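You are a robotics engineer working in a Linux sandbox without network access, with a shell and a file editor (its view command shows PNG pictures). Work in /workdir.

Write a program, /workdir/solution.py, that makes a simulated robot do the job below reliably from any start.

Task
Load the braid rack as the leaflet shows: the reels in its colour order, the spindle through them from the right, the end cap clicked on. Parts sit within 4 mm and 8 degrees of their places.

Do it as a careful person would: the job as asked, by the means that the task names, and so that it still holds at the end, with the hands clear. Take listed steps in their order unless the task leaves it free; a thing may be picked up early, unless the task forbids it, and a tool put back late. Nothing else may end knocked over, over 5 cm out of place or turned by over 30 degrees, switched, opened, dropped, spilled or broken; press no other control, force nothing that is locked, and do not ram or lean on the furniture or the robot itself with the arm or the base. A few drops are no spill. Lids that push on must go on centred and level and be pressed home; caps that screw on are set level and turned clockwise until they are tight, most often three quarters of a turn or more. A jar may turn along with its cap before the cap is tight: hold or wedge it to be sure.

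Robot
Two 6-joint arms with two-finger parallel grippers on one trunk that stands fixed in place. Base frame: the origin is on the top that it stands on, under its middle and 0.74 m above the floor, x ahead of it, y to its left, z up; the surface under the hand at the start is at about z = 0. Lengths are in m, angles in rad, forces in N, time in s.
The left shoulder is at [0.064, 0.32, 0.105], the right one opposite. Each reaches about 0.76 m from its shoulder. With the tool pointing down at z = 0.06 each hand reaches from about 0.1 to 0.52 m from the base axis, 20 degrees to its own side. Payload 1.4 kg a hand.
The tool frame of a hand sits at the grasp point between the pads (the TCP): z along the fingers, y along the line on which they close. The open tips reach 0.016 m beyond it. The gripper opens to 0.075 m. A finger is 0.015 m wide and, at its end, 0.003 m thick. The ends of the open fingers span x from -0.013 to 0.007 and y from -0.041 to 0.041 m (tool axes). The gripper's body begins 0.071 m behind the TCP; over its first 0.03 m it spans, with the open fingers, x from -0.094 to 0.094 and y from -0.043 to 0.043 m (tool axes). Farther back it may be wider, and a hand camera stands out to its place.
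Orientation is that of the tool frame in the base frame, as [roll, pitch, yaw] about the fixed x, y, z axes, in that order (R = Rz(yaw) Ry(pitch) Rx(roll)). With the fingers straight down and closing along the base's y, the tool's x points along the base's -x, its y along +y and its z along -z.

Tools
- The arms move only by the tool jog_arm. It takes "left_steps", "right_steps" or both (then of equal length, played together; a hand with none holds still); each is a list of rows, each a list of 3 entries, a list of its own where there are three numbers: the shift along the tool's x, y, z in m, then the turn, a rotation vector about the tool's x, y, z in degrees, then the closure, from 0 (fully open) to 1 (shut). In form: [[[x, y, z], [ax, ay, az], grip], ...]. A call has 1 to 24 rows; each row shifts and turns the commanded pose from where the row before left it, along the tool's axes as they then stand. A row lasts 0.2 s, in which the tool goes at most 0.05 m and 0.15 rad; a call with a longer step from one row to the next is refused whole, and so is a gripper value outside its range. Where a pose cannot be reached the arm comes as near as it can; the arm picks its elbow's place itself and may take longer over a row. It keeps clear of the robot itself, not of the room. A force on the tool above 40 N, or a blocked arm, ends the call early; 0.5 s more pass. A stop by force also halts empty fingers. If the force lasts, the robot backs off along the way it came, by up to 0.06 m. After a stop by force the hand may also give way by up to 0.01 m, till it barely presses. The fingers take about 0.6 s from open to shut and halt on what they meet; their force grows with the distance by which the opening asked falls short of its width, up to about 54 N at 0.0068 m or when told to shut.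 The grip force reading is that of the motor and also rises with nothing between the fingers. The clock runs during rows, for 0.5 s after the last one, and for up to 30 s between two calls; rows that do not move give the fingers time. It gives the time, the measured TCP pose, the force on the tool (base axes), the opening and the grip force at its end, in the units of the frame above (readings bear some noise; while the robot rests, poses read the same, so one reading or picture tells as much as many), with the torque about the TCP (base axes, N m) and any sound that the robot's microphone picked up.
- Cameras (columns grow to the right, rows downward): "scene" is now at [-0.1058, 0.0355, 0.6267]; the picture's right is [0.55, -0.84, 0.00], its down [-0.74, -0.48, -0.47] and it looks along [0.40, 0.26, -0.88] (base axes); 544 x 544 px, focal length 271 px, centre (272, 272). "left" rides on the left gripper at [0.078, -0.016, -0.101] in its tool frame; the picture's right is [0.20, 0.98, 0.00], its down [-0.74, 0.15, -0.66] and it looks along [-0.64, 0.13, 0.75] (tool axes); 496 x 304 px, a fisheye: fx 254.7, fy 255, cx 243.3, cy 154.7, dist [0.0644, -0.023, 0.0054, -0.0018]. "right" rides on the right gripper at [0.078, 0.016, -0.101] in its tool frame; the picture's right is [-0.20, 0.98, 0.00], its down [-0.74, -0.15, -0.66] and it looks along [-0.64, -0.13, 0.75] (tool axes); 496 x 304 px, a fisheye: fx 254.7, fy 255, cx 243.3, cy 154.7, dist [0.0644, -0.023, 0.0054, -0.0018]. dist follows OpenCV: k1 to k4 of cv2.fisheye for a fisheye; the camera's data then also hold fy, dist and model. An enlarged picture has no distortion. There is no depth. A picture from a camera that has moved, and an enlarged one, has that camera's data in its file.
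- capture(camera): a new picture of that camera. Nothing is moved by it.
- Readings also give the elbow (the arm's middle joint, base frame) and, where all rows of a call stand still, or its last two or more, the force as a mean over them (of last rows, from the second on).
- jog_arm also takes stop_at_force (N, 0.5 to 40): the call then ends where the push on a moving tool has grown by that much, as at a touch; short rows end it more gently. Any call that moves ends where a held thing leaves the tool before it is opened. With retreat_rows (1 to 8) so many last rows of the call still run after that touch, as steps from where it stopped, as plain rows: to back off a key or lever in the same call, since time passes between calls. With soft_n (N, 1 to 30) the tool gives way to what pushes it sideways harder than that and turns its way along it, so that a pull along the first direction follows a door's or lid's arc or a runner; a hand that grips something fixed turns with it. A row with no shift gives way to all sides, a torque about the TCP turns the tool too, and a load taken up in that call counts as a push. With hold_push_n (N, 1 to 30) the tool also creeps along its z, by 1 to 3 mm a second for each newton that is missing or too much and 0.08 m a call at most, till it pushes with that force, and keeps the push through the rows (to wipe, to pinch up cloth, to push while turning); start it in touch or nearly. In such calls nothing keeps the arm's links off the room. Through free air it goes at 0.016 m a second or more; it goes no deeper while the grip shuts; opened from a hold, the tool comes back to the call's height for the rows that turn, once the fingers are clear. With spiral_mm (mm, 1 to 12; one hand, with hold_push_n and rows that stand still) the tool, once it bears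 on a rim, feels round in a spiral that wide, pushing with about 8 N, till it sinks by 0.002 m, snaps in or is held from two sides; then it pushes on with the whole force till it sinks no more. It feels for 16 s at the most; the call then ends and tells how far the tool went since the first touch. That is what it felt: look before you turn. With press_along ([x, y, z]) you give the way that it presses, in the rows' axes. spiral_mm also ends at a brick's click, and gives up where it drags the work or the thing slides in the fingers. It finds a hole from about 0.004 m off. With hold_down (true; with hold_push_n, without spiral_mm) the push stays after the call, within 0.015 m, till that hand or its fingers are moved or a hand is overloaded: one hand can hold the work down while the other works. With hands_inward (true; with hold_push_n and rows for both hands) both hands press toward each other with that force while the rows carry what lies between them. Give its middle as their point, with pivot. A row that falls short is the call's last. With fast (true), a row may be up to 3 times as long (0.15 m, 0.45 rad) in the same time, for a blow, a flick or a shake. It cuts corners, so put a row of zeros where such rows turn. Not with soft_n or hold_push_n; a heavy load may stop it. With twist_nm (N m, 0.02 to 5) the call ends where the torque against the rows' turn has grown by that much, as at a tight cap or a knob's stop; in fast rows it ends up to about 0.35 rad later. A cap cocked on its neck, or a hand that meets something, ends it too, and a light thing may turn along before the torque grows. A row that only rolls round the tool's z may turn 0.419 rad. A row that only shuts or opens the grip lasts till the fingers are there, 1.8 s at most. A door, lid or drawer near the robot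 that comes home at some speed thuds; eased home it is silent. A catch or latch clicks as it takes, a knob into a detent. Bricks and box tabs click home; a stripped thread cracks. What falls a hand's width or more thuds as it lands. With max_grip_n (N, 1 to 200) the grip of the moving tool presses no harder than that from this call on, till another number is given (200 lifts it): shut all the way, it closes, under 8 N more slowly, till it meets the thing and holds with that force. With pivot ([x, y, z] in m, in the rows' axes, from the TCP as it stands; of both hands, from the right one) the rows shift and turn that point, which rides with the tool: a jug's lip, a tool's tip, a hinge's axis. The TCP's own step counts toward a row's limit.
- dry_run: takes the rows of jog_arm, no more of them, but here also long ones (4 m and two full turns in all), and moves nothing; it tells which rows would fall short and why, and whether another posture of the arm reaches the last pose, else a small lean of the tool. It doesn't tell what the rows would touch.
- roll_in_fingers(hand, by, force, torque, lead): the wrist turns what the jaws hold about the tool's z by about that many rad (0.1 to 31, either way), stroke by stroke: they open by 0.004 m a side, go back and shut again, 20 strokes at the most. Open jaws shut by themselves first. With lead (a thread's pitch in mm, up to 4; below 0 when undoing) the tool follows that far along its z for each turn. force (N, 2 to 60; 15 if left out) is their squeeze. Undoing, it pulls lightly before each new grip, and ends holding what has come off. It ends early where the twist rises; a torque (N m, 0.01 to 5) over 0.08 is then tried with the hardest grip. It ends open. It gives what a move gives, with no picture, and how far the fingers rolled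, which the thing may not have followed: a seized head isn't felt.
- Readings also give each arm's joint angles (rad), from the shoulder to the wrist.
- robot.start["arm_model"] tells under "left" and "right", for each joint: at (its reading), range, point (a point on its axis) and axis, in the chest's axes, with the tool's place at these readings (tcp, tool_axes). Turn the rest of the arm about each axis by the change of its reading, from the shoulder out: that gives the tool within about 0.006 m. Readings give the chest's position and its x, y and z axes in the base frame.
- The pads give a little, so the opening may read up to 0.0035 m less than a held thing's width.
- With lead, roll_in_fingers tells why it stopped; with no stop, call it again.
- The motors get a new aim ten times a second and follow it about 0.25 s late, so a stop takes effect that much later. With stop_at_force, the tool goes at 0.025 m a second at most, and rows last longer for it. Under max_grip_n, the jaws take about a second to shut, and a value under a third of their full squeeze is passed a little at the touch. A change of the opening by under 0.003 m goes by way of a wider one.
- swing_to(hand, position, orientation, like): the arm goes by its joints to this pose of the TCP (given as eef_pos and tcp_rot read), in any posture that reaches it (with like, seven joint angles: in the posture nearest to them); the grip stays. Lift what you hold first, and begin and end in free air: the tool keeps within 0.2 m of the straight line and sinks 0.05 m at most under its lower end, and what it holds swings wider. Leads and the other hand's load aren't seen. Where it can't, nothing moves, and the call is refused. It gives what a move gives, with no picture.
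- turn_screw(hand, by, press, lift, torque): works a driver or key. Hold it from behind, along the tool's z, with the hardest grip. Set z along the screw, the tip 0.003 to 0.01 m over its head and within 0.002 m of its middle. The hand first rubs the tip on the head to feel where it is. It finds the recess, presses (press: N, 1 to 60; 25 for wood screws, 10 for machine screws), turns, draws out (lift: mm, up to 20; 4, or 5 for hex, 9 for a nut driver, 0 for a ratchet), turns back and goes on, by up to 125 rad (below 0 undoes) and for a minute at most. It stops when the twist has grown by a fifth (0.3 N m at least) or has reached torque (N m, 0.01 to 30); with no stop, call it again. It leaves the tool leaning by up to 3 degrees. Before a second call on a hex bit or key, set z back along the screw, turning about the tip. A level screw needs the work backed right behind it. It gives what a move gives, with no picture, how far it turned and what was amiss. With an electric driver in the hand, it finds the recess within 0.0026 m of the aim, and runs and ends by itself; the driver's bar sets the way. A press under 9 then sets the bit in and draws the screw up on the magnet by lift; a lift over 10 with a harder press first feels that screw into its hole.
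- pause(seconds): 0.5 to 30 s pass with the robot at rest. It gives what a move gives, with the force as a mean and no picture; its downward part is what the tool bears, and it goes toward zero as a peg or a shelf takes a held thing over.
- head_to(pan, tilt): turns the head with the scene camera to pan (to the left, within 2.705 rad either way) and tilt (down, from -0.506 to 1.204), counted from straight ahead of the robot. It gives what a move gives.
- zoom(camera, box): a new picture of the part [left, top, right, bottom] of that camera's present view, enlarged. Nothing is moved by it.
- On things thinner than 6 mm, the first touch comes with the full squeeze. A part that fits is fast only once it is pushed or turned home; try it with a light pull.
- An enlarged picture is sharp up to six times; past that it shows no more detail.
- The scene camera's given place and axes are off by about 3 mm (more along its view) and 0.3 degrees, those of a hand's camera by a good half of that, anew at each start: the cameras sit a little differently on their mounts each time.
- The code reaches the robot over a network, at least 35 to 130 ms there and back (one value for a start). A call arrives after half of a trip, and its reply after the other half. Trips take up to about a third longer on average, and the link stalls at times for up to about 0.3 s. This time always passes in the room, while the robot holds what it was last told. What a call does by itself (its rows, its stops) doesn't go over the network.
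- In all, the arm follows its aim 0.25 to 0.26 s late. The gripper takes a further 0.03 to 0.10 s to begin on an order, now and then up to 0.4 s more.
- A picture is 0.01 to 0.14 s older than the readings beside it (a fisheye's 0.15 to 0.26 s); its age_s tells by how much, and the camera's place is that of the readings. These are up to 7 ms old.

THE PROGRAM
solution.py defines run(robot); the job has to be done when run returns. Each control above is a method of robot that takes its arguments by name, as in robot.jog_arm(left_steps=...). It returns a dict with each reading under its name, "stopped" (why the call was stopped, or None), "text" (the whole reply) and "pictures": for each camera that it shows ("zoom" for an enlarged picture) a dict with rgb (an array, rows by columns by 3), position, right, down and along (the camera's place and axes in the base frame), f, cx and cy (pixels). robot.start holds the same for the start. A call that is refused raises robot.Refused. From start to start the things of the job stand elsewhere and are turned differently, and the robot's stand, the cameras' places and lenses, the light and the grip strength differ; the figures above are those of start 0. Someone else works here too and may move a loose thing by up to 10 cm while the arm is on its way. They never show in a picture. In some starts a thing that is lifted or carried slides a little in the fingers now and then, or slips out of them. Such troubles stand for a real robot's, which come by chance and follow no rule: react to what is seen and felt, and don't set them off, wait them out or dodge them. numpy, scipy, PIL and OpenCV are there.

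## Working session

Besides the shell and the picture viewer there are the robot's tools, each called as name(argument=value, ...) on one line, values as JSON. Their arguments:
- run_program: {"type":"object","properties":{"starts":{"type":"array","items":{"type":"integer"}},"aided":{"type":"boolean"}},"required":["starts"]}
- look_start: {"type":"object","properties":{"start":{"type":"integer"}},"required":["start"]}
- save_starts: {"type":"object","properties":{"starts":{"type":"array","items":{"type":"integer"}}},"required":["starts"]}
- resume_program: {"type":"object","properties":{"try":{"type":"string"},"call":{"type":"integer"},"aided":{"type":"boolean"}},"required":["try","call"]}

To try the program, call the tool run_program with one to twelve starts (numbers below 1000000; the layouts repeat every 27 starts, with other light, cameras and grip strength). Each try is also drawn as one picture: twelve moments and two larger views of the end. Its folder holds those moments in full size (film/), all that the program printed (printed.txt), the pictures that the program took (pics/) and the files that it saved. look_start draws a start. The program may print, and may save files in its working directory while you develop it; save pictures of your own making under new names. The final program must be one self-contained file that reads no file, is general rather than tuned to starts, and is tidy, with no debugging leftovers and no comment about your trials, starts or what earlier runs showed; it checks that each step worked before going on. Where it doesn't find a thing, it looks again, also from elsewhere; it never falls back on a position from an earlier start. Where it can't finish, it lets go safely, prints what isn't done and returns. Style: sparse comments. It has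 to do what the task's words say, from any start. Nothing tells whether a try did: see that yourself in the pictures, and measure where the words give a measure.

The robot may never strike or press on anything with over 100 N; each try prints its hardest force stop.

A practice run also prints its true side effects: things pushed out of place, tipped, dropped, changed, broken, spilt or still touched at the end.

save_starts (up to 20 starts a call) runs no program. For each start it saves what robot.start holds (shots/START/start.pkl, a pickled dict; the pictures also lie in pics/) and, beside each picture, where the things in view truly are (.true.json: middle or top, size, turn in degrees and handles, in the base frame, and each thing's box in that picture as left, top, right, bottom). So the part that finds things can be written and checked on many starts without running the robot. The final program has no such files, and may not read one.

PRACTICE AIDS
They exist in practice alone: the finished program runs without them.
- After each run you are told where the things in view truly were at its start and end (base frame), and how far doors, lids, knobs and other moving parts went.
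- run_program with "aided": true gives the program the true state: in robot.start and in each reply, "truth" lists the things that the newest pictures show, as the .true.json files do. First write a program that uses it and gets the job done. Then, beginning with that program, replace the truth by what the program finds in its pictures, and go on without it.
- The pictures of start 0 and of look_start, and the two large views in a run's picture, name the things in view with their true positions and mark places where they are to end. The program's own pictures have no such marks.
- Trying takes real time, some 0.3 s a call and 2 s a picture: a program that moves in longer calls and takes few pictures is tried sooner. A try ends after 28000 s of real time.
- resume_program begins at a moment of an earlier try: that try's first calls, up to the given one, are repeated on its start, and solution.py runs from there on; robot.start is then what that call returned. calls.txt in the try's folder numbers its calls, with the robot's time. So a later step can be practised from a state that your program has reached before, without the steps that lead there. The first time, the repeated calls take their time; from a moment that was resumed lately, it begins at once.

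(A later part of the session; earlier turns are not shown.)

run_program(starts=[4,6,7,9,11,15,16,19,21,24,10,14])

```text
start 4: the program ran to its end; ended at 21 s after 15 calls; force stops 0; side effects: none; picture: runs/019_start4/film.png
truly, at the start (base frame, m): braid reel middle [0.289, 0.475, 0.041], turned 145.0 degrees; braid reel middle [0.289, 0.64, 0.041], turned 145.0 degrees; braid reel middle [0.289, 0.42, 0.041], turned 145.0 degrees; braid reel middle [0.289, 0.585, 0.041], turned 145.0 degrees; braid reel middle [0.289, 0.53, 0.041], turned 145.0 degrees; steel spindle middle [0.154, 0.025, 0.037], turned -83.0 degrees; end cap middle [0.154, 0.45, 0.033], turned 90.0 degrees; fabric bolt middle [0.414, -0.31, 0.02], turned -89.0 degrees; braid board middle [0.239, 0.25, 0.02], turned -90.0 degrees; braid rack middle [0.259, 0.25, 0.046], turned -90.0 degrees; braid leaflet middle [0.529, 0.125, 0.133], turned -85.0 degrees; fabric bolt middle [0.414, 0.81, 0.02], turned -91.0 degrees
truly, at the end (base frame, m): braid reel middle [0.289, 0.475, 0.041], turned 145.0 degrees; braid reel middle [0.289, 0.64, 0.041], turned 145.0 degrees; braid reel middle [0.289, 0.42, 0.041], turned 145.0 degrees; braid reel middle [0.289, 0.585, 0.041], turned 145.0 degrees; braid reel middle [0.289, 0.53, 0.041], turned 145.0 degrees; steel spindle middle [0.154, 0.025, 0.037], turned -83.0 degrees; end cap middle [0.154, 0.45, 0.033], turned 90.0 degrees; fabric bolt middle [0.414, -0.31, 0.02], turned -89.0 degrees; fabric bolt middle [0.414, 0.81, 0.02], turned -91.0 degrees; braid rack middle [0.259, 0.25, 0.046], turned -90.0 degrees; braid board middle [0.239, 0.25, 0.02], turned -90.0 degrees; braid leaflet middle [0.529, 0.125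, 0.133], turned -85.0 degrees

start 6: the program ran to its end; ended at 20 s after 15 calls; force stops 0; side effects: none; picture: runs/019_start6/film.png
truly, at the start (base frame, m): braid reel middle [0.289, 0.475, 0.041], turned 145.0 degrees; braid reel middle [0.289, 0.64, 0.041], turned 145.0 degrees; braid reel middle [0.289, 0.42, 0.041], turned 145.0 degrees; braid reel middle [0.289, 0.585, 0.041], turned 145.0 degrees; braid reel middle [0.289, 0.53, 0.041], turned 145.0 degrees; steel spindle middle [0.154, 0.025, 0.037], turned -83.0 degrees; end cap middle [0.154, 0.45, 0.033], turned 90.0 degrees; fabric bolt middle [0.414, -0.31, 0.02], turned -89.0 degrees; fabric bolt middle [0.414, 0.81, 0.02], turned -91.0 degrees; braid board middle [0.239, 0.25, 0.02], turned -90.0 degrees; braid rack middle [0.259, 0.25, 0.046], turned -90.0 degrees
truly, at the end (base frame, m): braid reel middle [0.289, 0.475, 0.041], turned 145.0 degrees; braid reel middle [0.289, 0.64, 0.041], turned 145.0 degrees; braid reel middle [0.289, 0.42, 0.041], turned 145.0 degrees; braid reel middle [0.289, 0.585, 0.041], turned 145.0 degrees; braid reel middle [0.289, 0.53, 0.041], turned 145.0 degrees; steel spindle middle [0.154, 0.025, 0.037], turned -83.0 degrees; end cap middle [0.154, 0.45, 0.033], turned 90.0 degrees; fabric bolt middle [0.414, -0.31, 0.02], turned -89.0 degrees; fabric bolt middle [0.414, 0.81, 0.02], turned -91.0 degrees; braid rack middle [0.259, 0.25, 0.046], turned -90.0 degrees; braid board middle [0.239, 0.25, 0.02], turned -90.0 degrees; braid leaflet middle [0.522, 0.231, 0.133], turned -91.0 degrees

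start 7: the program ran to its end; ended at 20 s after 15 calls; force stops 0; side effects: none; picture: runs/019_start7/film.png
truly, at the start (base frame, m): braid reel middle [0.289, 0.475, 0.041], turned 145.0 degrees; braid reel middle [0.289, 0.64, 0.041], turned 145.0 degrees; braid reel middle [0.289, 0.42, 0.041], turned 145.0 degrees; braid reel middle [0.289, 0.585, 0.041], turned 145.0 degrees; braid reel middle [0.289, 0.53, 0.041], turned 145.0 degrees; steel spindle middle [0.154, 0.025, 0.037], turned -83.0 degrees; end cap middle [0.154, 0.45, 0.033], turned 90.0 degrees; fabric bolt middle [0.414, -0.31, 0.02], turned -89.0 degrees; fabric bolt middle [0.414, 0.81, 0.02], turned -91.0 degrees; braid board middle [0.239, 0.25, 0.02], turned -90.0 degrees; braid rack middle [0.259, 0.25, 0.046], turned -90.0 degrees
truly, at the end (base frame, m): braid reel middle [0.289, 0.475, 0.041], turned 145.0 degrees; braid reel middle [0.289, 0.64, 0.041], turned 145.0 degrees; braid reel middle [0.289, 0.42, 0.041], turned 145.0 degrees; braid reel middle [0.289, 0.585, 0.041], turned 145.0 degrees; braid reel middle [0.289, 0.53, 0.041], turned 145.0 degrees; steel spindle middle [0.154, 0.025, 0.037], turned -83.0 degrees; end cap middle [0.154, 0.45, 0.033], turned 90.0 degrees; fabric bolt middle [0.414, -0.31, 0.02], turned -89.0 degrees; fabric bolt middle [0.414, 0.81, 0.02], turned -91.0 degrees; braid rack middle [0.259, 0.25, 0.046], turned -90.0 degrees; braid board middle [0.239, 0.25, 0.02], turned -90.0 degrees; braid leaflet middle [0.537, 0.346, 0.133], turned -90.0 degrees

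start 9: the program ran to its end; ended at 21 s after 15 calls; force stops 0; side effects: none; picture: runs/019_start9/film.png
truly, at the start (base frame, m): braid reel middle [0.289, 0.475, 0.041], turned 145.0 degrees; braid reel middle [0.289, 0.64, 0.041], turned 145.0 degrees; braid reel middle [0.289, 0.42, 0.041], turned 145.0 degrees; braid reel middle [0.289, 0.585, 0.041], turned 145.0 degrees; braid reel middle [0.289, 0.53, 0.041], turned 145.0 degrees; steel spindle middle [0.154, 0.025, 0.037], turned -83.0 degrees; end cap middle [0.154, 0.45, 0.033], turned 90.0 degrees; fabric bolt middle [0.414, -0.31, 0.02], turned -89.0 degrees; braid board middle [0.239, 0.25, 0.02], turned -90.0 degrees; braid rack middle [0.259, 0.25, 0.046], turned -90.0 degrees; fabric bolt middle [0.414, 0.81, 0.02], turned -91.0 degrees
truly, at the end (base frame, m): braid reel middle [0.289, 0.475, 0.041], turned 145.0 degrees; braid reel middle [0.289, 0.64, 0.041], turned 145.0 degrees; braid reel middle [0.289, 0.42, 0.041], turned 145.0 degrees; braid reel middle [0.289, 0.585, 0.041], turned 145.0 degrees; braid reel middle [0.289, 0.53, 0.041], turned 145.0 degrees; steel spindle middle [0.154, 0.025, 0.037], turned -83.0 degrees; end cap middle [0.154, 0.45, 0.033], turned 90.0 degrees; fabric bolt middle [0.414, -0.31, 0.02], turned -89.0 degrees; fabric bolt middle [0.414, 0.81, 0.02], turned -91.0 degrees; braid rack middle [0.259, 0.25, 0.046], turned -90.0 degrees; braid board middle [0.239, 0.25, 0.02], turned -90.0 degrees

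start 11: the program ran to its end; ended at 20 s after 15 calls; force stops 0; side effects: none; picture: runs/019_start11/film.png
truly, at the start (base frame, m): braid reel middle [0.289, 0.475, 0.041], turned 145.0 degrees; braid reel middle [0.289, 0.64, 0.041], turned 145.0 degrees; braid reel middle [0.289, 0.42, 0.041], turned 145.0 degrees; braid reel middle [0.289, 0.585, 0.041], turned 145.0 degrees; braid reel middle [0.289, 0.53, 0.041], turned 145.0 degrees; steel spindle middle [0.154, 0.025, 0.037], turned -83.0 degrees; end cap middle [0.154, 0.45, 0.033], turned 90.0 degrees; fabric bolt middle [0.414, -0.31, 0.02], turned -89.0 degrees; fabric bolt middle [0.414, 0.81, 0.02], turned -91.0 degrees; braid board middle [0.239, 0.25, 0.02], turned -90.0 degrees; braid rack middle [0.259, 0.25, 0.046], turned -90.0 degrees
truly, at the end (base frame, m): braid reel middle [0.289, 0.475, 0.041], turned 145.0 degrees; braid reel middle [0.289, 0.64, 0.041], turned 145.0 degrees; braid reel middle [0.289, 0.42, 0.041], turned 145.0 degrees; braid reel middle [0.289, 0.585, 0.041], turned 145.0 degrees; braid reel middle [0.289, 0.53, 0.041], turned 145.0 degrees; steel spindle middle [0.154, 0.025, 0.037], turned -83.0 degrees; end cap middle [0.154, 0.45, 0.033], turned 90.0 degrees; fabric bolt middle [0.414, -0.31, 0.02], turned -89.0 degrees; braid leaflet middle [0.486, 0.366, 0.133], turned -86.0 degrees; braid rack middle [0.259, 0.25, 0.046], turned -90.0 degrees; braid board middle [0.239, 0.25, 0.02], turned -90.0 degrees; fabric bolt middle [0.414, 0.81, 0.02], turned -91.0 degrees

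start 15: the program ran to its end; ended at 21 s after 15 calls; force stops 0; side effects: none; picture: runs/019_start15/film.png
truly, at the start (base frame, m): braid reel middle [0.289, 0.475, 0.041], turned 145.0 degrees; braid reel middle [0.289, 0.64, 0.041], turned 145.0 degrees; braid reel middle [0.289, 0.42, 0.041], turned 145.0 degrees; braid reel middle [0.289, 0.585, 0.041], turned 145.0 degrees; braid reel middle [0.289, 0.53, 0.041], turned 145.0 degrees; steel spindle middle [0.154, 0.025, 0.037], turned -83.0 degrees; end cap middle [0.154, 0.45, 0.033], turned 90.0 degrees; fabric bolt middle [0.414, -0.31, 0.02], turned -89.0 degrees; fabric bolt middle [0.414, 0.81, 0.02], turned -91.0 degrees; braid leaflet middle [0.523, 0.119, 0.133], turned -92.0 degrees
truly, at the end (base frame, m): braid reel middle [0.289, 0.475, 0.041], turned 145.0 degrees; braid reel middle [0.289, 0.64, 0.041], turned 145.0 degrees; braid reel middle [0.289, 0.42, 0.041], turned 145.0 degrees; braid reel middle [0.289, 0.585, 0.041], turned 145.0 degrees; braid reel middle [0.289, 0.53, 0.041], turned 145.0 degrees; steel spindle middle [0.154, 0.025, 0.037], turned -83.0 degrees; end cap middle [0.154, 0.45, 0.033], turned 90.0 degrees; fabric bolt middle [0.414, -0.31, 0.02], turned -89.0 degrees; fabric bolt middle [0.414, 0.81, 0.02], turned -91.0 degrees; braid rack middle [0.259, 0.25, 0.046], turned -90.0 degrees; braid board middle [0.239, 0.25, 0.02], turned -90.0 degrees; braid leaflet middle [0.523, 0.119, 0.133], turned -92.0 degrees

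start 16: the program ran to its end; ended at 20 s after 15 calls; force stops 0; side effects: none; picture: runs/019_start16/film.png
truly, at the start (base frame, m): braid reel middle [0.289, 0.475, 0.041], turned 145.0 degrees; braid reel middle [0.289, 0.64, 0.041], turned 145.0 degrees; braid reel middle [0.289, 0.42, 0.041], turned 145.0 degrees; braid reel middle [0.289, 0.585, 0.041], turned 145.0 degrees; braid reel middle [0.289, 0.53, 0.041], turned 145.0 degrees; steel spindle middle [0.154, 0.025, 0.037], turned -83.0 degrees; end cap middle [0.154, 0.45, 0.033], turned 90.0 degrees; fabric bolt middle [0.414, -0.31, 0.02], turned -89.0 degrees; braid board middle [0.239, 0.25, 0.02], turned -90.0 degrees; braid rack middle [0.259, 0.25, 0.046], turned -90.0 degrees; fabric bolt middle [0.414, 0.81, 0.02], turned -91.0 degrees
truly, at the end (base frame, m): braid reel middle [0.289, 0.475, 0.041], turned 145.0 degrees; braid reel middle [0.289, 0.64, 0.041], turned 145.0 degrees; braid reel middle [0.289, 0.42, 0.041], turned 145.0 degrees; braid reel middle [0.289, 0.585, 0.041], turned 145.0 degrees; braid reel middle [0.289, 0.53, 0.041], turned 145.0 degrees; steel spindle middle [0.154, 0.025, 0.037], turned -83.0 degrees; end cap middle [0.154, 0.45, 0.033], turned 90.0 degrees; fabric bolt middle [0.414, -0.31, 0.02], turned -89.0 degrees; fabric bolt middle [0.414, 0.81, 0.02], turned -91.0 degrees; braid leaflet middle [0.514, 0.346, 0.133], turned -93.0 degrees; braid rack middle [0.259, 0.25, 0.046], turned -90.0 degrees; braid board middle [0.239, 0.25, 0.02], turned -90.0 degrees

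start 19: the program ran to its end; ended at 20 s after 15 calls; force stops 0; side effects: none; picture: runs/019_start19/film.png
truly, at the start (base frame, m): braid reel middle [0.289, 0.475, 0.041], turned 145.0 degrees; braid reel middle [0.289, 0.64, 0.041], turned 145.0 degrees; braid reel middle [0.289, 0.42, 0.041], turned 145.0 degrees; braid reel middle [0.289, 0.585, 0.041], turned 145.0 degrees; braid reel middle [0.289, 0.53, 0.041], turned 145.0 degrees; steel spindle middle [0.154, 0.025, 0.037], turned -83.0 degrees; end cap middle [0.154, 0.45, 0.033], turned 90.0 degrees; fabric bolt middle [0.414, -0.31, 0.02], turned -89.0 degrees; fabric bolt middle [0.414, 0.81, 0.02], turned -91.0 degrees; braid board middle [0.239, 0.25, 0.02], turned -90.0 degrees; braid rack middle [0.259, 0.25, 0.046], turned -90.0 degrees
truly, at the end (base frame, m): braid reel middle [0.289, 0.475, 0.041], turned 145.0 degrees; braid reel middle [0.289, 0.64, 0.041], turned 145.0 degrees; braid reel middle [0.289, 0.42, 0.041], turned 145.0 degrees; braid reel middle [0.289, 0.585, 0.041], turned 145.0 degrees; braid reel middle [0.289, 0.53, 0.041], turned 145.0 degrees; steel spindle middle [0.154, 0.025, 0.037], turned -83.0 degrees; end cap middle [0.154, 0.45, 0.033], turned 90.0 degrees; fabric bolt middle [0.414, -0.31, 0.02], turned -89.0 degrees; fabric bolt middle [0.414, 0.81, 0.02], turned -91.0 degrees; braid rack middle [0.259, 0.25, 0.046], turned -90.0 degrees; braid board middle [0.239, 0.25, 0.02], turned -90.0 degrees; braid leaflet middle [0.513, 0.309, 0.133], turned -101.0 degrees

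start 21: the program ran to its end; ended at 21 s after 15 calls; force stops 0; side effects: none; picture: runs/019_start21/film.png
truly, at the start (base frame, m): braid reel middle [0.289, 0.475, 0.041], turned 145.0 degrees; braid reel middle [0.289, 0.64, 0.041], turned 145.0 degrees; braid reel middle [0.289, 0.42, 0.041], turned 145.0 degrees; braid reel middle [0.289, 0.585, 0.041], turned 145.0 degrees; braid reel middle [0.289, 0.53, 0.041], turned 145.0 degrees; steel spindle middle [0.154, 0.025, 0.037], turned -83.0 degrees; end cap middle [0.154, 0.45, 0.033], turned 90.0 degrees; fabric bolt middle [0.414, -0.31, 0.02], turned -89.0 degrees; fabric bolt middle [0.414, 0.81, 0.02], turned -91.0 degrees; braid board middle [0.239, 0.25, 0.02], turned -90.0 degrees; braid rack middle [0.259, 0.25, 0.046], turned -90.0 degrees
truly, at the end (base frame, m): braid reel middle [0.289, 0.475, 0.041], turned 145.0 degrees; braid reel middle [0.289, 0.64, 0.041], turned 145.0 degrees; braid reel middle [0.289, 0.42, 0.041], turned 145.0 degrees; braid reel middle [0.289, 0.585, 0.041], turned 145.0 degrees; braid reel middle [0.289, 0.53, 0.041], turned 145.0 degrees; steel spindle middle [0.154, 0.025, 0.037], turned -83.0 degrees; end cap middle [0.154, 0.45, 0.033], turned 90.0 degrees; fabric bolt middle [0.414, -0.31, 0.02], turned -89.0 degrees; fabric bolt middle [0.414, 0.81, 0.02], turned -91.0 degrees; braid rack middle [0.259, 0.25, 0.046], turned -90.0 degrees; braid board middle [0.239, 0.25, 0.02], turned -90.0 degrees; braid leaflet middle [0.554, 0.244, 0.133], turned -87.0 degrees

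start 24: the program ran to its end; ended at 21 s after 15 calls; force stops 0; side effects: none; picture: runs/019_start24/film.png
truly, at the start (base frame, m): braid reel middle [0.289, 0.475, 0.041], turned 145.0 degrees; braid reel middle [0.289, 0.64, 0.041], turned 145.0 degrees; braid reel middle [0.289, 0.42, 0.041], turned 145.0 degrees; braid reel middle [0.289, 0.585, 0.041], turned 145.0 degrees; braid reel middle [0.289, 0.53, 0.041], turned 145.0 degrees; steel spindle middle [0.154, 0.025, 0.037], turned -83.0 degrees; end cap middle [0.154, 0.45, 0.033], turned 90.0 degrees; fabric bolt middle [0.414, -0.31, 0.02], turned -89.0 degrees; fabric bolt middle [0.414, 0.81, 0.02], turned -91.0 degrees; braid board middle [0.239, 0.25, 0.02], turned -90.0 degrees; braid rack middle [0.259, 0.25, 0.046], turned -90.0 degrees
truly, at the end (base frame, m): braid reel middle [0.289, 0.475, 0.041], turned 145.0 degrees; braid reel middle [0.289, 0.64, 0.041], turned 145.0 degrees; braid reel middle [0.289, 0.42, 0.041], turned 145.0 degrees; braid reel middle [0.289, 0.585, 0.041], turned 145.0 degrees; braid reel middle [0.289, 0.53, 0.041], turned 145.0 degrees; steel spindle middle [0.154, 0.025, 0.037], turned -83.0 degrees; end cap middle [0.154, 0.45, 0.033], turned 90.0 degrees; fabric bolt middle [0.414, -0.31, 0.02], turned -89.0 degrees; fabric bolt middle [0.414, 0.81, 0.02], turned -91.0 degrees; braid rack middle [0.259, 0.25, 0.046], turned -90.0 degrees; braid board middle [0.239, 0.25, 0.02], turned -90.0 degrees; braid leaflet middle [0.523, 0.253, 0.133], turned -77.0 degrees

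start 10: the program ran to its end; ended at 20 s after 15 calls; force stops 0; side effects: none; picture: runs/019_start10/film.png
truly, at the start (base frame, m): braid reel middle [0.289, 0.475, 0.041], turned 145.0 degrees; braid reel middle [0.289, 0.64, 0.041], turned 145.0 degrees; braid reel middle [0.289, 0.42, 0.041], turned 145.0 degrees; braid reel middle [0.289, 0.585, 0.041], turned 145.0 degrees; braid reel middle [0.289, 0.53, 0.041], turned 145.0 degrees; steel spindle middle [0.154, 0.025, 0.037], turned -83.0 degrees; end cap middle [0.154, 0.45, 0.033], turned 90.0 degrees; fabric bolt middle [0.414, -0.31, 0.02], turned -89.0 degrees; fabric bolt middle [0.414, 0.81, 0.02], turned -91.0 degrees; braid board middle [0.239, 0.25, 0.02], turned -90.0 degrees; braid rack middle [0.259, 0.25, 0.046], turned -90.0 degrees
truly, at the end (base frame, m): braid reel middle [0.289, 0.475, 0.041], turned 145.0 degrees; braid reel middle [0.289, 0.64, 0.041], turned 145.0 degrees; braid reel middle [0.289, 0.42, 0.041], turned 145.0 degrees; braid reel middle [0.289, 0.585, 0.041], turned 145.0 degrees; braid reel middle [0.289, 0.53, 0.041], turned 145.0 degrees; steel spindle middle [0.154, 0.025, 0.037], turned -83.0 degrees; end cap middle [0.154, 0.45, 0.033], turned 90.0 degrees; fabric bolt middle [0.414, -0.31, 0.02], turned -89.0 degrees; fabric bolt middle [0.414, 0.81, 0.02], turned -91.0 degrees; braid rack middle [0.259, 0.25, 0.046], turned -90.0 degrees; braid board middle [0.239, 0.25, 0.02], turned -90.0 degrees; braid leaflet middle [0.53, 0.282, 0.133], turned -82.0 degrees

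start 14: the program ran to its end; ended at 21 s after 15 calls; force stops 0; side effects: none; picture: runs/019_start14/film.png
truly, at the start (base frame, m): braid reel middle [0.289, 0.475, 0.041], turned 145.0 degrees; braid reel middle [0.289, 0.64, 0.041], turned 145.0 degrees; braid reel middle [0.289, 0.42, 0.041], turned 145.0 degrees; braid reel middle [0.289, 0.585, 0.041], turned 145.0 degrees; braid reel middle [0.289, 0.53, 0.041], turned 145.0 degrees; steel spindle middle [0.154, 0.025, 0.037], turned -83.0 degrees; end cap middle [0.154, 0.45, 0.033], turned 90.0 degrees; fabric bolt middle [0.414, -0.31, 0.02], turned -89.0 degrees; fabric bolt middle [0.414, 0.81, 0.02], turned -91.0 degrees; braid board middle [0.239, 0.25, 0.02], turned -90.0 degrees; braid rack middle [0.259, 0.25, 0.046], turned -90.0 degrees
truly, at the end (base frame, m): braid reel middle [0.289, 0.475, 0.041], turned 145.0 degrees; braid reel middle [0.289, 0.64, 0.041], turned 145.0 degrees; braid reel middle [0.289, 0.42, 0.041], turned 145.0 degrees; braid reel middle [0.289, 0.585, 0.041], turned 145.0 degrees; braid reel middle [0.289, 0.53, 0.041], turned 145.0 degrees; steel spindle middle [0.154, 0.025, 0.037], turned -83.0 degrees; end cap middle [0.154, 0.45, 0.033], turned 90.0 degrees; fabric bolt middle [0.414, -0.31, 0.02], turned -89.0 degrees; fabric bolt middle [0.414, 0.81, 0.02], turned -91.0 degrees; braid rack middle [0.259, 0.25, 0.046], turned -90.0 degrees; braid board middle [0.239, 0.25, 0.02], turned -90.0 degrees; braid leaflet middle [0.532, 0.301, 0.133], turned -82.0 degrees
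```

```bash
cd /workdir; ls runs; grep -h fit runs/019*/log.txt | cut -c1-150
```

```text
003_start0
004_start0
005_start0
006_start0
007_start1
007_start2
007_start3
008_start2
009_start2
010_start2
011_start2
012_start2
013_start2
014_start2
015_start2
016_start2
017_start2
018_start2
019_start10
019_start11
019_start14
019_start15
019_start16
019_start19
019_start21
019_start24
019_start4
019_start6
019_start7
019_start9
  fit001 rack call1 share 0.81 sup 501 chi 2 d[-0.6 -5.   2.7 -0.1 -0.2  0.1] sd[0.3 0.2 0.5 0.1 0.1 0.1] at [258.4 245.   14.7] ax[ 0.1 -0.1] 1.4s _r
  fit002 rack call6 share 0.79 sup 449 chi 1 d[ 6.2  8.7 -2.9  1.6 -1.2 -0.9] sd[0.1 0.1 0.2 0.1 0.2 0.1] at [264.6 253.7  11.8] ax[-0.8  1.6] 3.4s ob
  fit003 other call7 share 0.91 sup 74 chi 2 d[-0.2 -1.8 -1.4 -0.  -0.1  0.1] sd[0.2 0.1 0.4 0.2 0.2 0.2] at [258.3 205.9 143. ] ax[89.8  0.6] 0.3s ob
  fit004 rack call9 share 0.81 sup 253 chi 3 d[-0.5  2.1 -0.3  0.3  0.3 -0.4] sd[0.1 0.3 0.3 0.2 0.2 0.1] at [257.9 247.1  14.3] ax[-0.3  0.3] 0.7s ob
  fit001 rack call1 share 0.81 sup 498 chi 2 d[ 0.1 -5.1 -2.9 -0.1 -0.1 -0. ] sd[0.4 0.3 0.6 0.1 0.1 0.1] at [259.1 244.9   9.1] ax[-0.  -0.1] 1.3s _r
  fit002 rack call6 share 0.78 sup 409 chi 1 d[ 4.9  3.6  6.8  0.4 -2.2 -1.8] sd[0.1 0.1 0.2 0.1 0.1 0. ] at [263.9 248.5  15.9] ax[-1.8  0.4] 3.5s ob
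  fit003 other call7 share 0.88 sup 72 chi 5 d[-1.1  0.8 -3.7 -0.1 -0.1  0. ] sd[0.2 0.1 0.5 0.2 0.2 0.2] at [260.8 210.6 130.7] ax[90.9  1.9] 0.4s ob
  fit004 rack call9 share 0.82 sup 264 chi 4 d[-1.8  3.2 -0.2  0.5  0.4 -0.4] sd[0.1 0.3 0.3 0.2 0.2 0.1] at [257.2 248.1   8.9] ax[-0.4  0.4] 0.6s ob
  fit001 rack call1 share 0.83 sup 511 chi 1 d[-3.3  2.7  0.4  0.  -0.1  0. ] sd[0.3 0.3 0.6 0.1 0.1 0.1] at [255.7 252.7  12.4] ax[0. 0.] 1.4s _run_c
  fit002 rack call6 share 0.77 sup 420 chi 2 d[ 2.7 -2.4 -2.4  1.4  1.4 -3. ] sd[0.1 0.2 0.2 0.1 0.2 0.1] at [258.4 250.3  10. ] ax[-2.9  1.4] 3.6s ob
  fit003 other call7 share 0.91 sup 75 chi 2 d[ 2.  -1.2 -1.1 -0.   0.   0. ] sd[0.2 0.1 0.4 0.2 0.2 0.2] at [253.6 221.9 141.4] ax[91.8 -1.7] 0.3s ob
  fit004 rack call9 share 0.80 sup 250 chi 3 d[-3.2  1.6  0.2  0.4  0.7 -0.2] sd[0.1 0.3 0.4 0.2 0.2 0.1] at [252.5 254.3  12.6] ax[-0.2  0.4] 0.6s ob
  fit001 rack call1 share 0.84 sup 515 chi 1 d[-0.9 -1.6  1.4  0.  -0.2 -0.3] sd[0.4 0.3 0.6 0.1 0.1 0.1] at [258.1 248.4  13.4] ax[-0.3  0. ] 1.4s _r
  fit002 rack call6 share 0.71 sup 404 chi 2 d[-6.  11.5 -1.6  1.9  2.6 -0.3] sd[0.1 0.2 0.2 0.1 0.2 0.1] at [252.1 259.9  11.7] ax[-0.7  1.9] 3.8s ob
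  fit003 other call7 share 0.89 sup 73 chi 4 d[-1.8  1.7 -2.4 -0.  -0.2 -0. ] sd[0.2 0.1 0.5 0.2 0.2 0.2] at [257.9 209.8 144. ] ax[88.9 -3.2] 0.3s ob
  fit004 rack call9 share 0.73 sup 235 chi 2 d[-1.8  1.3 -0.6  0.4  0.6 -0.3] sd[0.1 0.4 0.4 0.2 0.3 0.1] at [256.3 249.6  12.8] ax[-0.6  0.4] 0.7s ob
  fit001 rack call1 share 0.81 sup 501 chi 2 d[ 1.7 -4.8  3.  -0.1 -0.2 -0. ] sd[0.4 0.2 0.5 0.1 0.1 0.1] at [260.7 245.2  15. ] ax[-0.  -0.1] 1.3s _r
  fit002 rack call6 share 0.84 sup 284 chi 5 d[-13.1   6.1  -4.2   0.8   4.5  -3.3] sd[0.1 0.2 0.3 0.1 0.3 0.1] at [247.6 251.3  10.8] ax[-3.3  0.6] 3
  fit003 other call7 share 0.93 sup 76 chi 3 d[-1.7  1.7 -2.3 -0.  -0.1 -0.1] sd[0.2 0.1 0.4 0.2 0.2 0.2] at [264.3 212.1 146.1] ax[92.4 -4.9] 0.3s ob
  fit004 rack call9 share 0.81 sup 269 chi 3 d[-3.   1.2  0.2  0.4  0.9  0.1] sd[0.1 0.3 0.4 0.2 0.2 0.1] at [257.7 246.4  15.2] ax[0.1 0.3] 0.6s obse
  fit001 rack call1 share 0.81 sup 497 chi 1 d[-2.7  1.4  0.3 -0.  -0.2  0.3] sd[0.4 0.3 0.6 0.1 0.1 0.1] at [256.3 251.4  12.3] ax[ 0.3 -0. ] 1.4s _r
  fit002 rack call6 share 0.76 sup 398 chi 0 d[ 2.4 -7.8 -0.5 -1.3 -0.6 -0.9] sd[0.1 0.2 0.2 0.1 0.2 0.1] at [258.7 243.6  11.8] ax[-0.7 -1.3] 3.6s ob
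  fit003 other call7 share 0.88 sup 72 chi 2 d[ 0.2  1.9 -1.8  0.  -0.  -0.1] sd[0.2 0.1 0.5 0.2 0.2 0.2] at [254.3 223.5 139.2] ax[90.2 -0.1] 0.3s ob
  fit004 rack call9 share 0.77 sup 251 chi 3 d[-1.7  1.9 -0.6  0.2  0.4 -0.5] sd[0.1 0.3 0.4 0.2 0.2 0.1] at [254.6 253.2  11.7] ax[-0.2  0.2] 0.7s ob
  fit001 rack call1 share 0.83 sup 512 chi 1 d[-2.8 -1.9  3.3 -0.  -0.1  0. ] sd[0.3 0.3 0.5 0.1 0.1 0.1] at [256.2 248.1  15.3] ax[ 0. -0.] 1.4s _run
  fit002 rack call6 share 0.76 sup 425 chi 3 d[ 7.7  0.2  2.1  1.5 -2.1 -4.2] sd[0.1 0.1 0.2 0.1 0.2 0.1] at [263.8 248.2  17.4] ax[-4.1  1.6] 3.6s ob
  fit003 other call7 share 0.66 sup 54 chi 2 d[ 1.7  0.6 -2.1  0.   0.  -0.1] sd[0.3 0.2 0.9 0.2 0.2 0.2] at [255.7 216.9 141. ] ax[93.1  1.4] 0.3s ob
  fit004 rack call9 share 0.81 sup 258 chi 1 d[-2.3  0.9 -1.5  0.3  0.4 -0. ] sd[0.1 0.3 0.3 0.2 0.2 0.1] at [253.9 248.9  13.8] ax[0.  0.2] 0.6s obse
  fit001 rack call1 share 0.82 sup 507 chi 2 d[ 0.3 -5.5 -2.2 -0.1 -0.1 -0. ] sd[0.3 0.2 0.6 0.1 0.1 0.1] at [259.3 244.5   9.8] ax[-0.  -0.1] 1.3s _r
  fit002 rack call6 share 0.71 sup 402 chi 2 d[-0.6 10.   1.9  1.3  1.4 -0.7] sd[0.1 0.1 0.2 0.1 0.2 0.1] at [258.8 254.5  11.7] ax[-0.8  1.2] 3.4s ob
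  fit003 other call7 share 0.87 sup 72 chi 3 d[-0.3 -0.7 -3.  -0.1 -0.1  0.1] sd[0.2 0.1 0.5 0.2 0.2 0.2] at [259.6 203.3 135.9] ax[89.4 -1.6] 0.3s ob
  fit004 rack call9 share 0.72 sup 229 chi 1 d[-0.4  1.7 -0.1  0.4  0.2 -0.1] sd[0.1 0.3 0.4 0.2 0.2 0.1] at [259.  246.2   9.7] ax[-0.2  0.4] 0.6s ob
  fit001 rack call1 share 0.82 sup 507 chi 1 d[-3.4  0.6 -0.5  0.  -0.2  0. ] sd[0.3 0.3 0.6 0.1 0.1 0.1] at [255.6 250.6  11.5] ax[0. 0.] 1.3s _run_c
  fit002 rack call6 share 0.76 sup 435 chi 9 d[-9.6  9.9 -3.1  1.8  6.1 -1.3] sd[0.1 0.1 0.2 0.1 0.2 0.1] at [246.  260.5   8.4] ax[-1.3  1.7] 3.7s ob
  fit003 other call7 share 0.92 sup 76 chi 1 d[-0.1  0.6 -1.5  0.  -0.1 -0. ] sd[0.2 0.1 0.4 0.2 0.2 0.2] at [254.5 211.6 141.8] ax[90.3 -6.4] 0.4s ob
  fit004 rack call9 share 0.81 sup 279 chi 8 d[-1.4  3.   2.3  0.6  0.3 -0.5] sd[0.1 0.3 0.3 0.2 0.2 0.1] at [254.3 253.6  13.8] ax[-0.4  0.6] 0.7s ob
  fit001 rack call1 share 0.80 sup 492 chi 3 d[ 0.4 -0.1 -6.3 -0.1 -0.1 -0. ] sd[0.4 0.3 0.6 0.1 0.1 0.1] at [259.4 249.9   5.7] ax[-0.  -0.1] 1.4s _r
  fit002 rack call6 share 0.75 sup 403 chi 1 d[ 1.2 -2.8  6.7  0.2 -0.  -1.1] sd[0.1 0.2 0.2 0.1 0.2 0.1] at [260.7 247.   12.4] ax[-1.2  0.1] 3.5s ob
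  fit003 other call7 share 0.89 sup 73 chi 2 d[ 0.6 -0.6 -2.6 -0.  -0.   0. ] sd[0.2 0.1 0.5 0.2 0.2 0.2] at [259.3 219.2 124.9] ax[89.7 -0.1] 0.3s ob
  fit004 rack call9 share 0.77 sup 247 chi 3 d[-1.9  2.5  0.   0.3  0.4 -0.3] sd[0.1 0.3 0.4 0.2 0.2 0.1] at [257.5 252.4   5.7] ax[-0.3  0.2] 0.6s ob
  fit001 rack call1 share 0.80 sup 496 chi 3 d[ 3.   2.8 -3.3 -0.  -0.2  0. ] sd[0.4 0.3 0.6 0.1 0.1 0.1] at [262.  252.8   8.7] ax[ 0. -0.] 1.4s _run
  fit002 rack call6 share 0.75 sup 414 chi 5 d[ 0.9  1.4  4.5  1.2 -0.8  4.5] sd[0.1 0.1 0.2 0.1 0.2 0.1] at [262.9 254.1  13.2] ax[4.6 1.1] 3.3s obse
  fit003 other call7 share 0.90 sup 74 chi 1 d[-1.  -0.3 -1.6 -0.1 -0.1  0. ] sd[0.2 0.1 0.5 0.2 0.2 0.2] at [261.7 221.8 131.2] ax[84.6  0.5] 0.2s ob
  fit004 rack call9 share 0.79 sup 254 chi 3 d[ 2.   3.  -0.6  0.4 -0.1  0. ] sd[0.1 0.3 0.4 0.2 0.2 0.1] at [264.  255.8   8.1] ax[0.  0.4] 0.6s obse
  fit001 rack call1 share 0.79 sup 487 chi 2 d[-3.9 -7.4 -2.2  0.   0.   0.1] sd[0.3 0.2 0.6 0.1 0.1 0.1] at [255.1 242.6   9.8] ax[0.1 0. ] 1.4s _run
  fit002 rack call6 share 0.81 sup 470 chi 4 d[ 3.9  4.7  1.1  0.   0.4 -3.8] sd[0.1 0.1 0.2 0.1 0.1 0. ] at [259.  247.3  10.8] ax[-3.7  0. ] 3.6s ob
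  fit003 other call7 share 0.90 sup 73 chi 0 d[-1.   0.1 -0.5  0.  -0.  -0. ] sd[0.2 0.1 0.5 0.2 0.2 0.2] at [254.3 206.4 135.2] ax[93. -1.] 0.4s obse
  fit004 rack call9 share 0.83 sup 272 chi 1 d[-2.2  2.4 -0.2  0.3  0.4  0.1] sd[0.1 0.3 0.3 0.2 0.2 0.1] at [253.  244.9   9.6] ax[0.2 0.3] 0.7s obse
```

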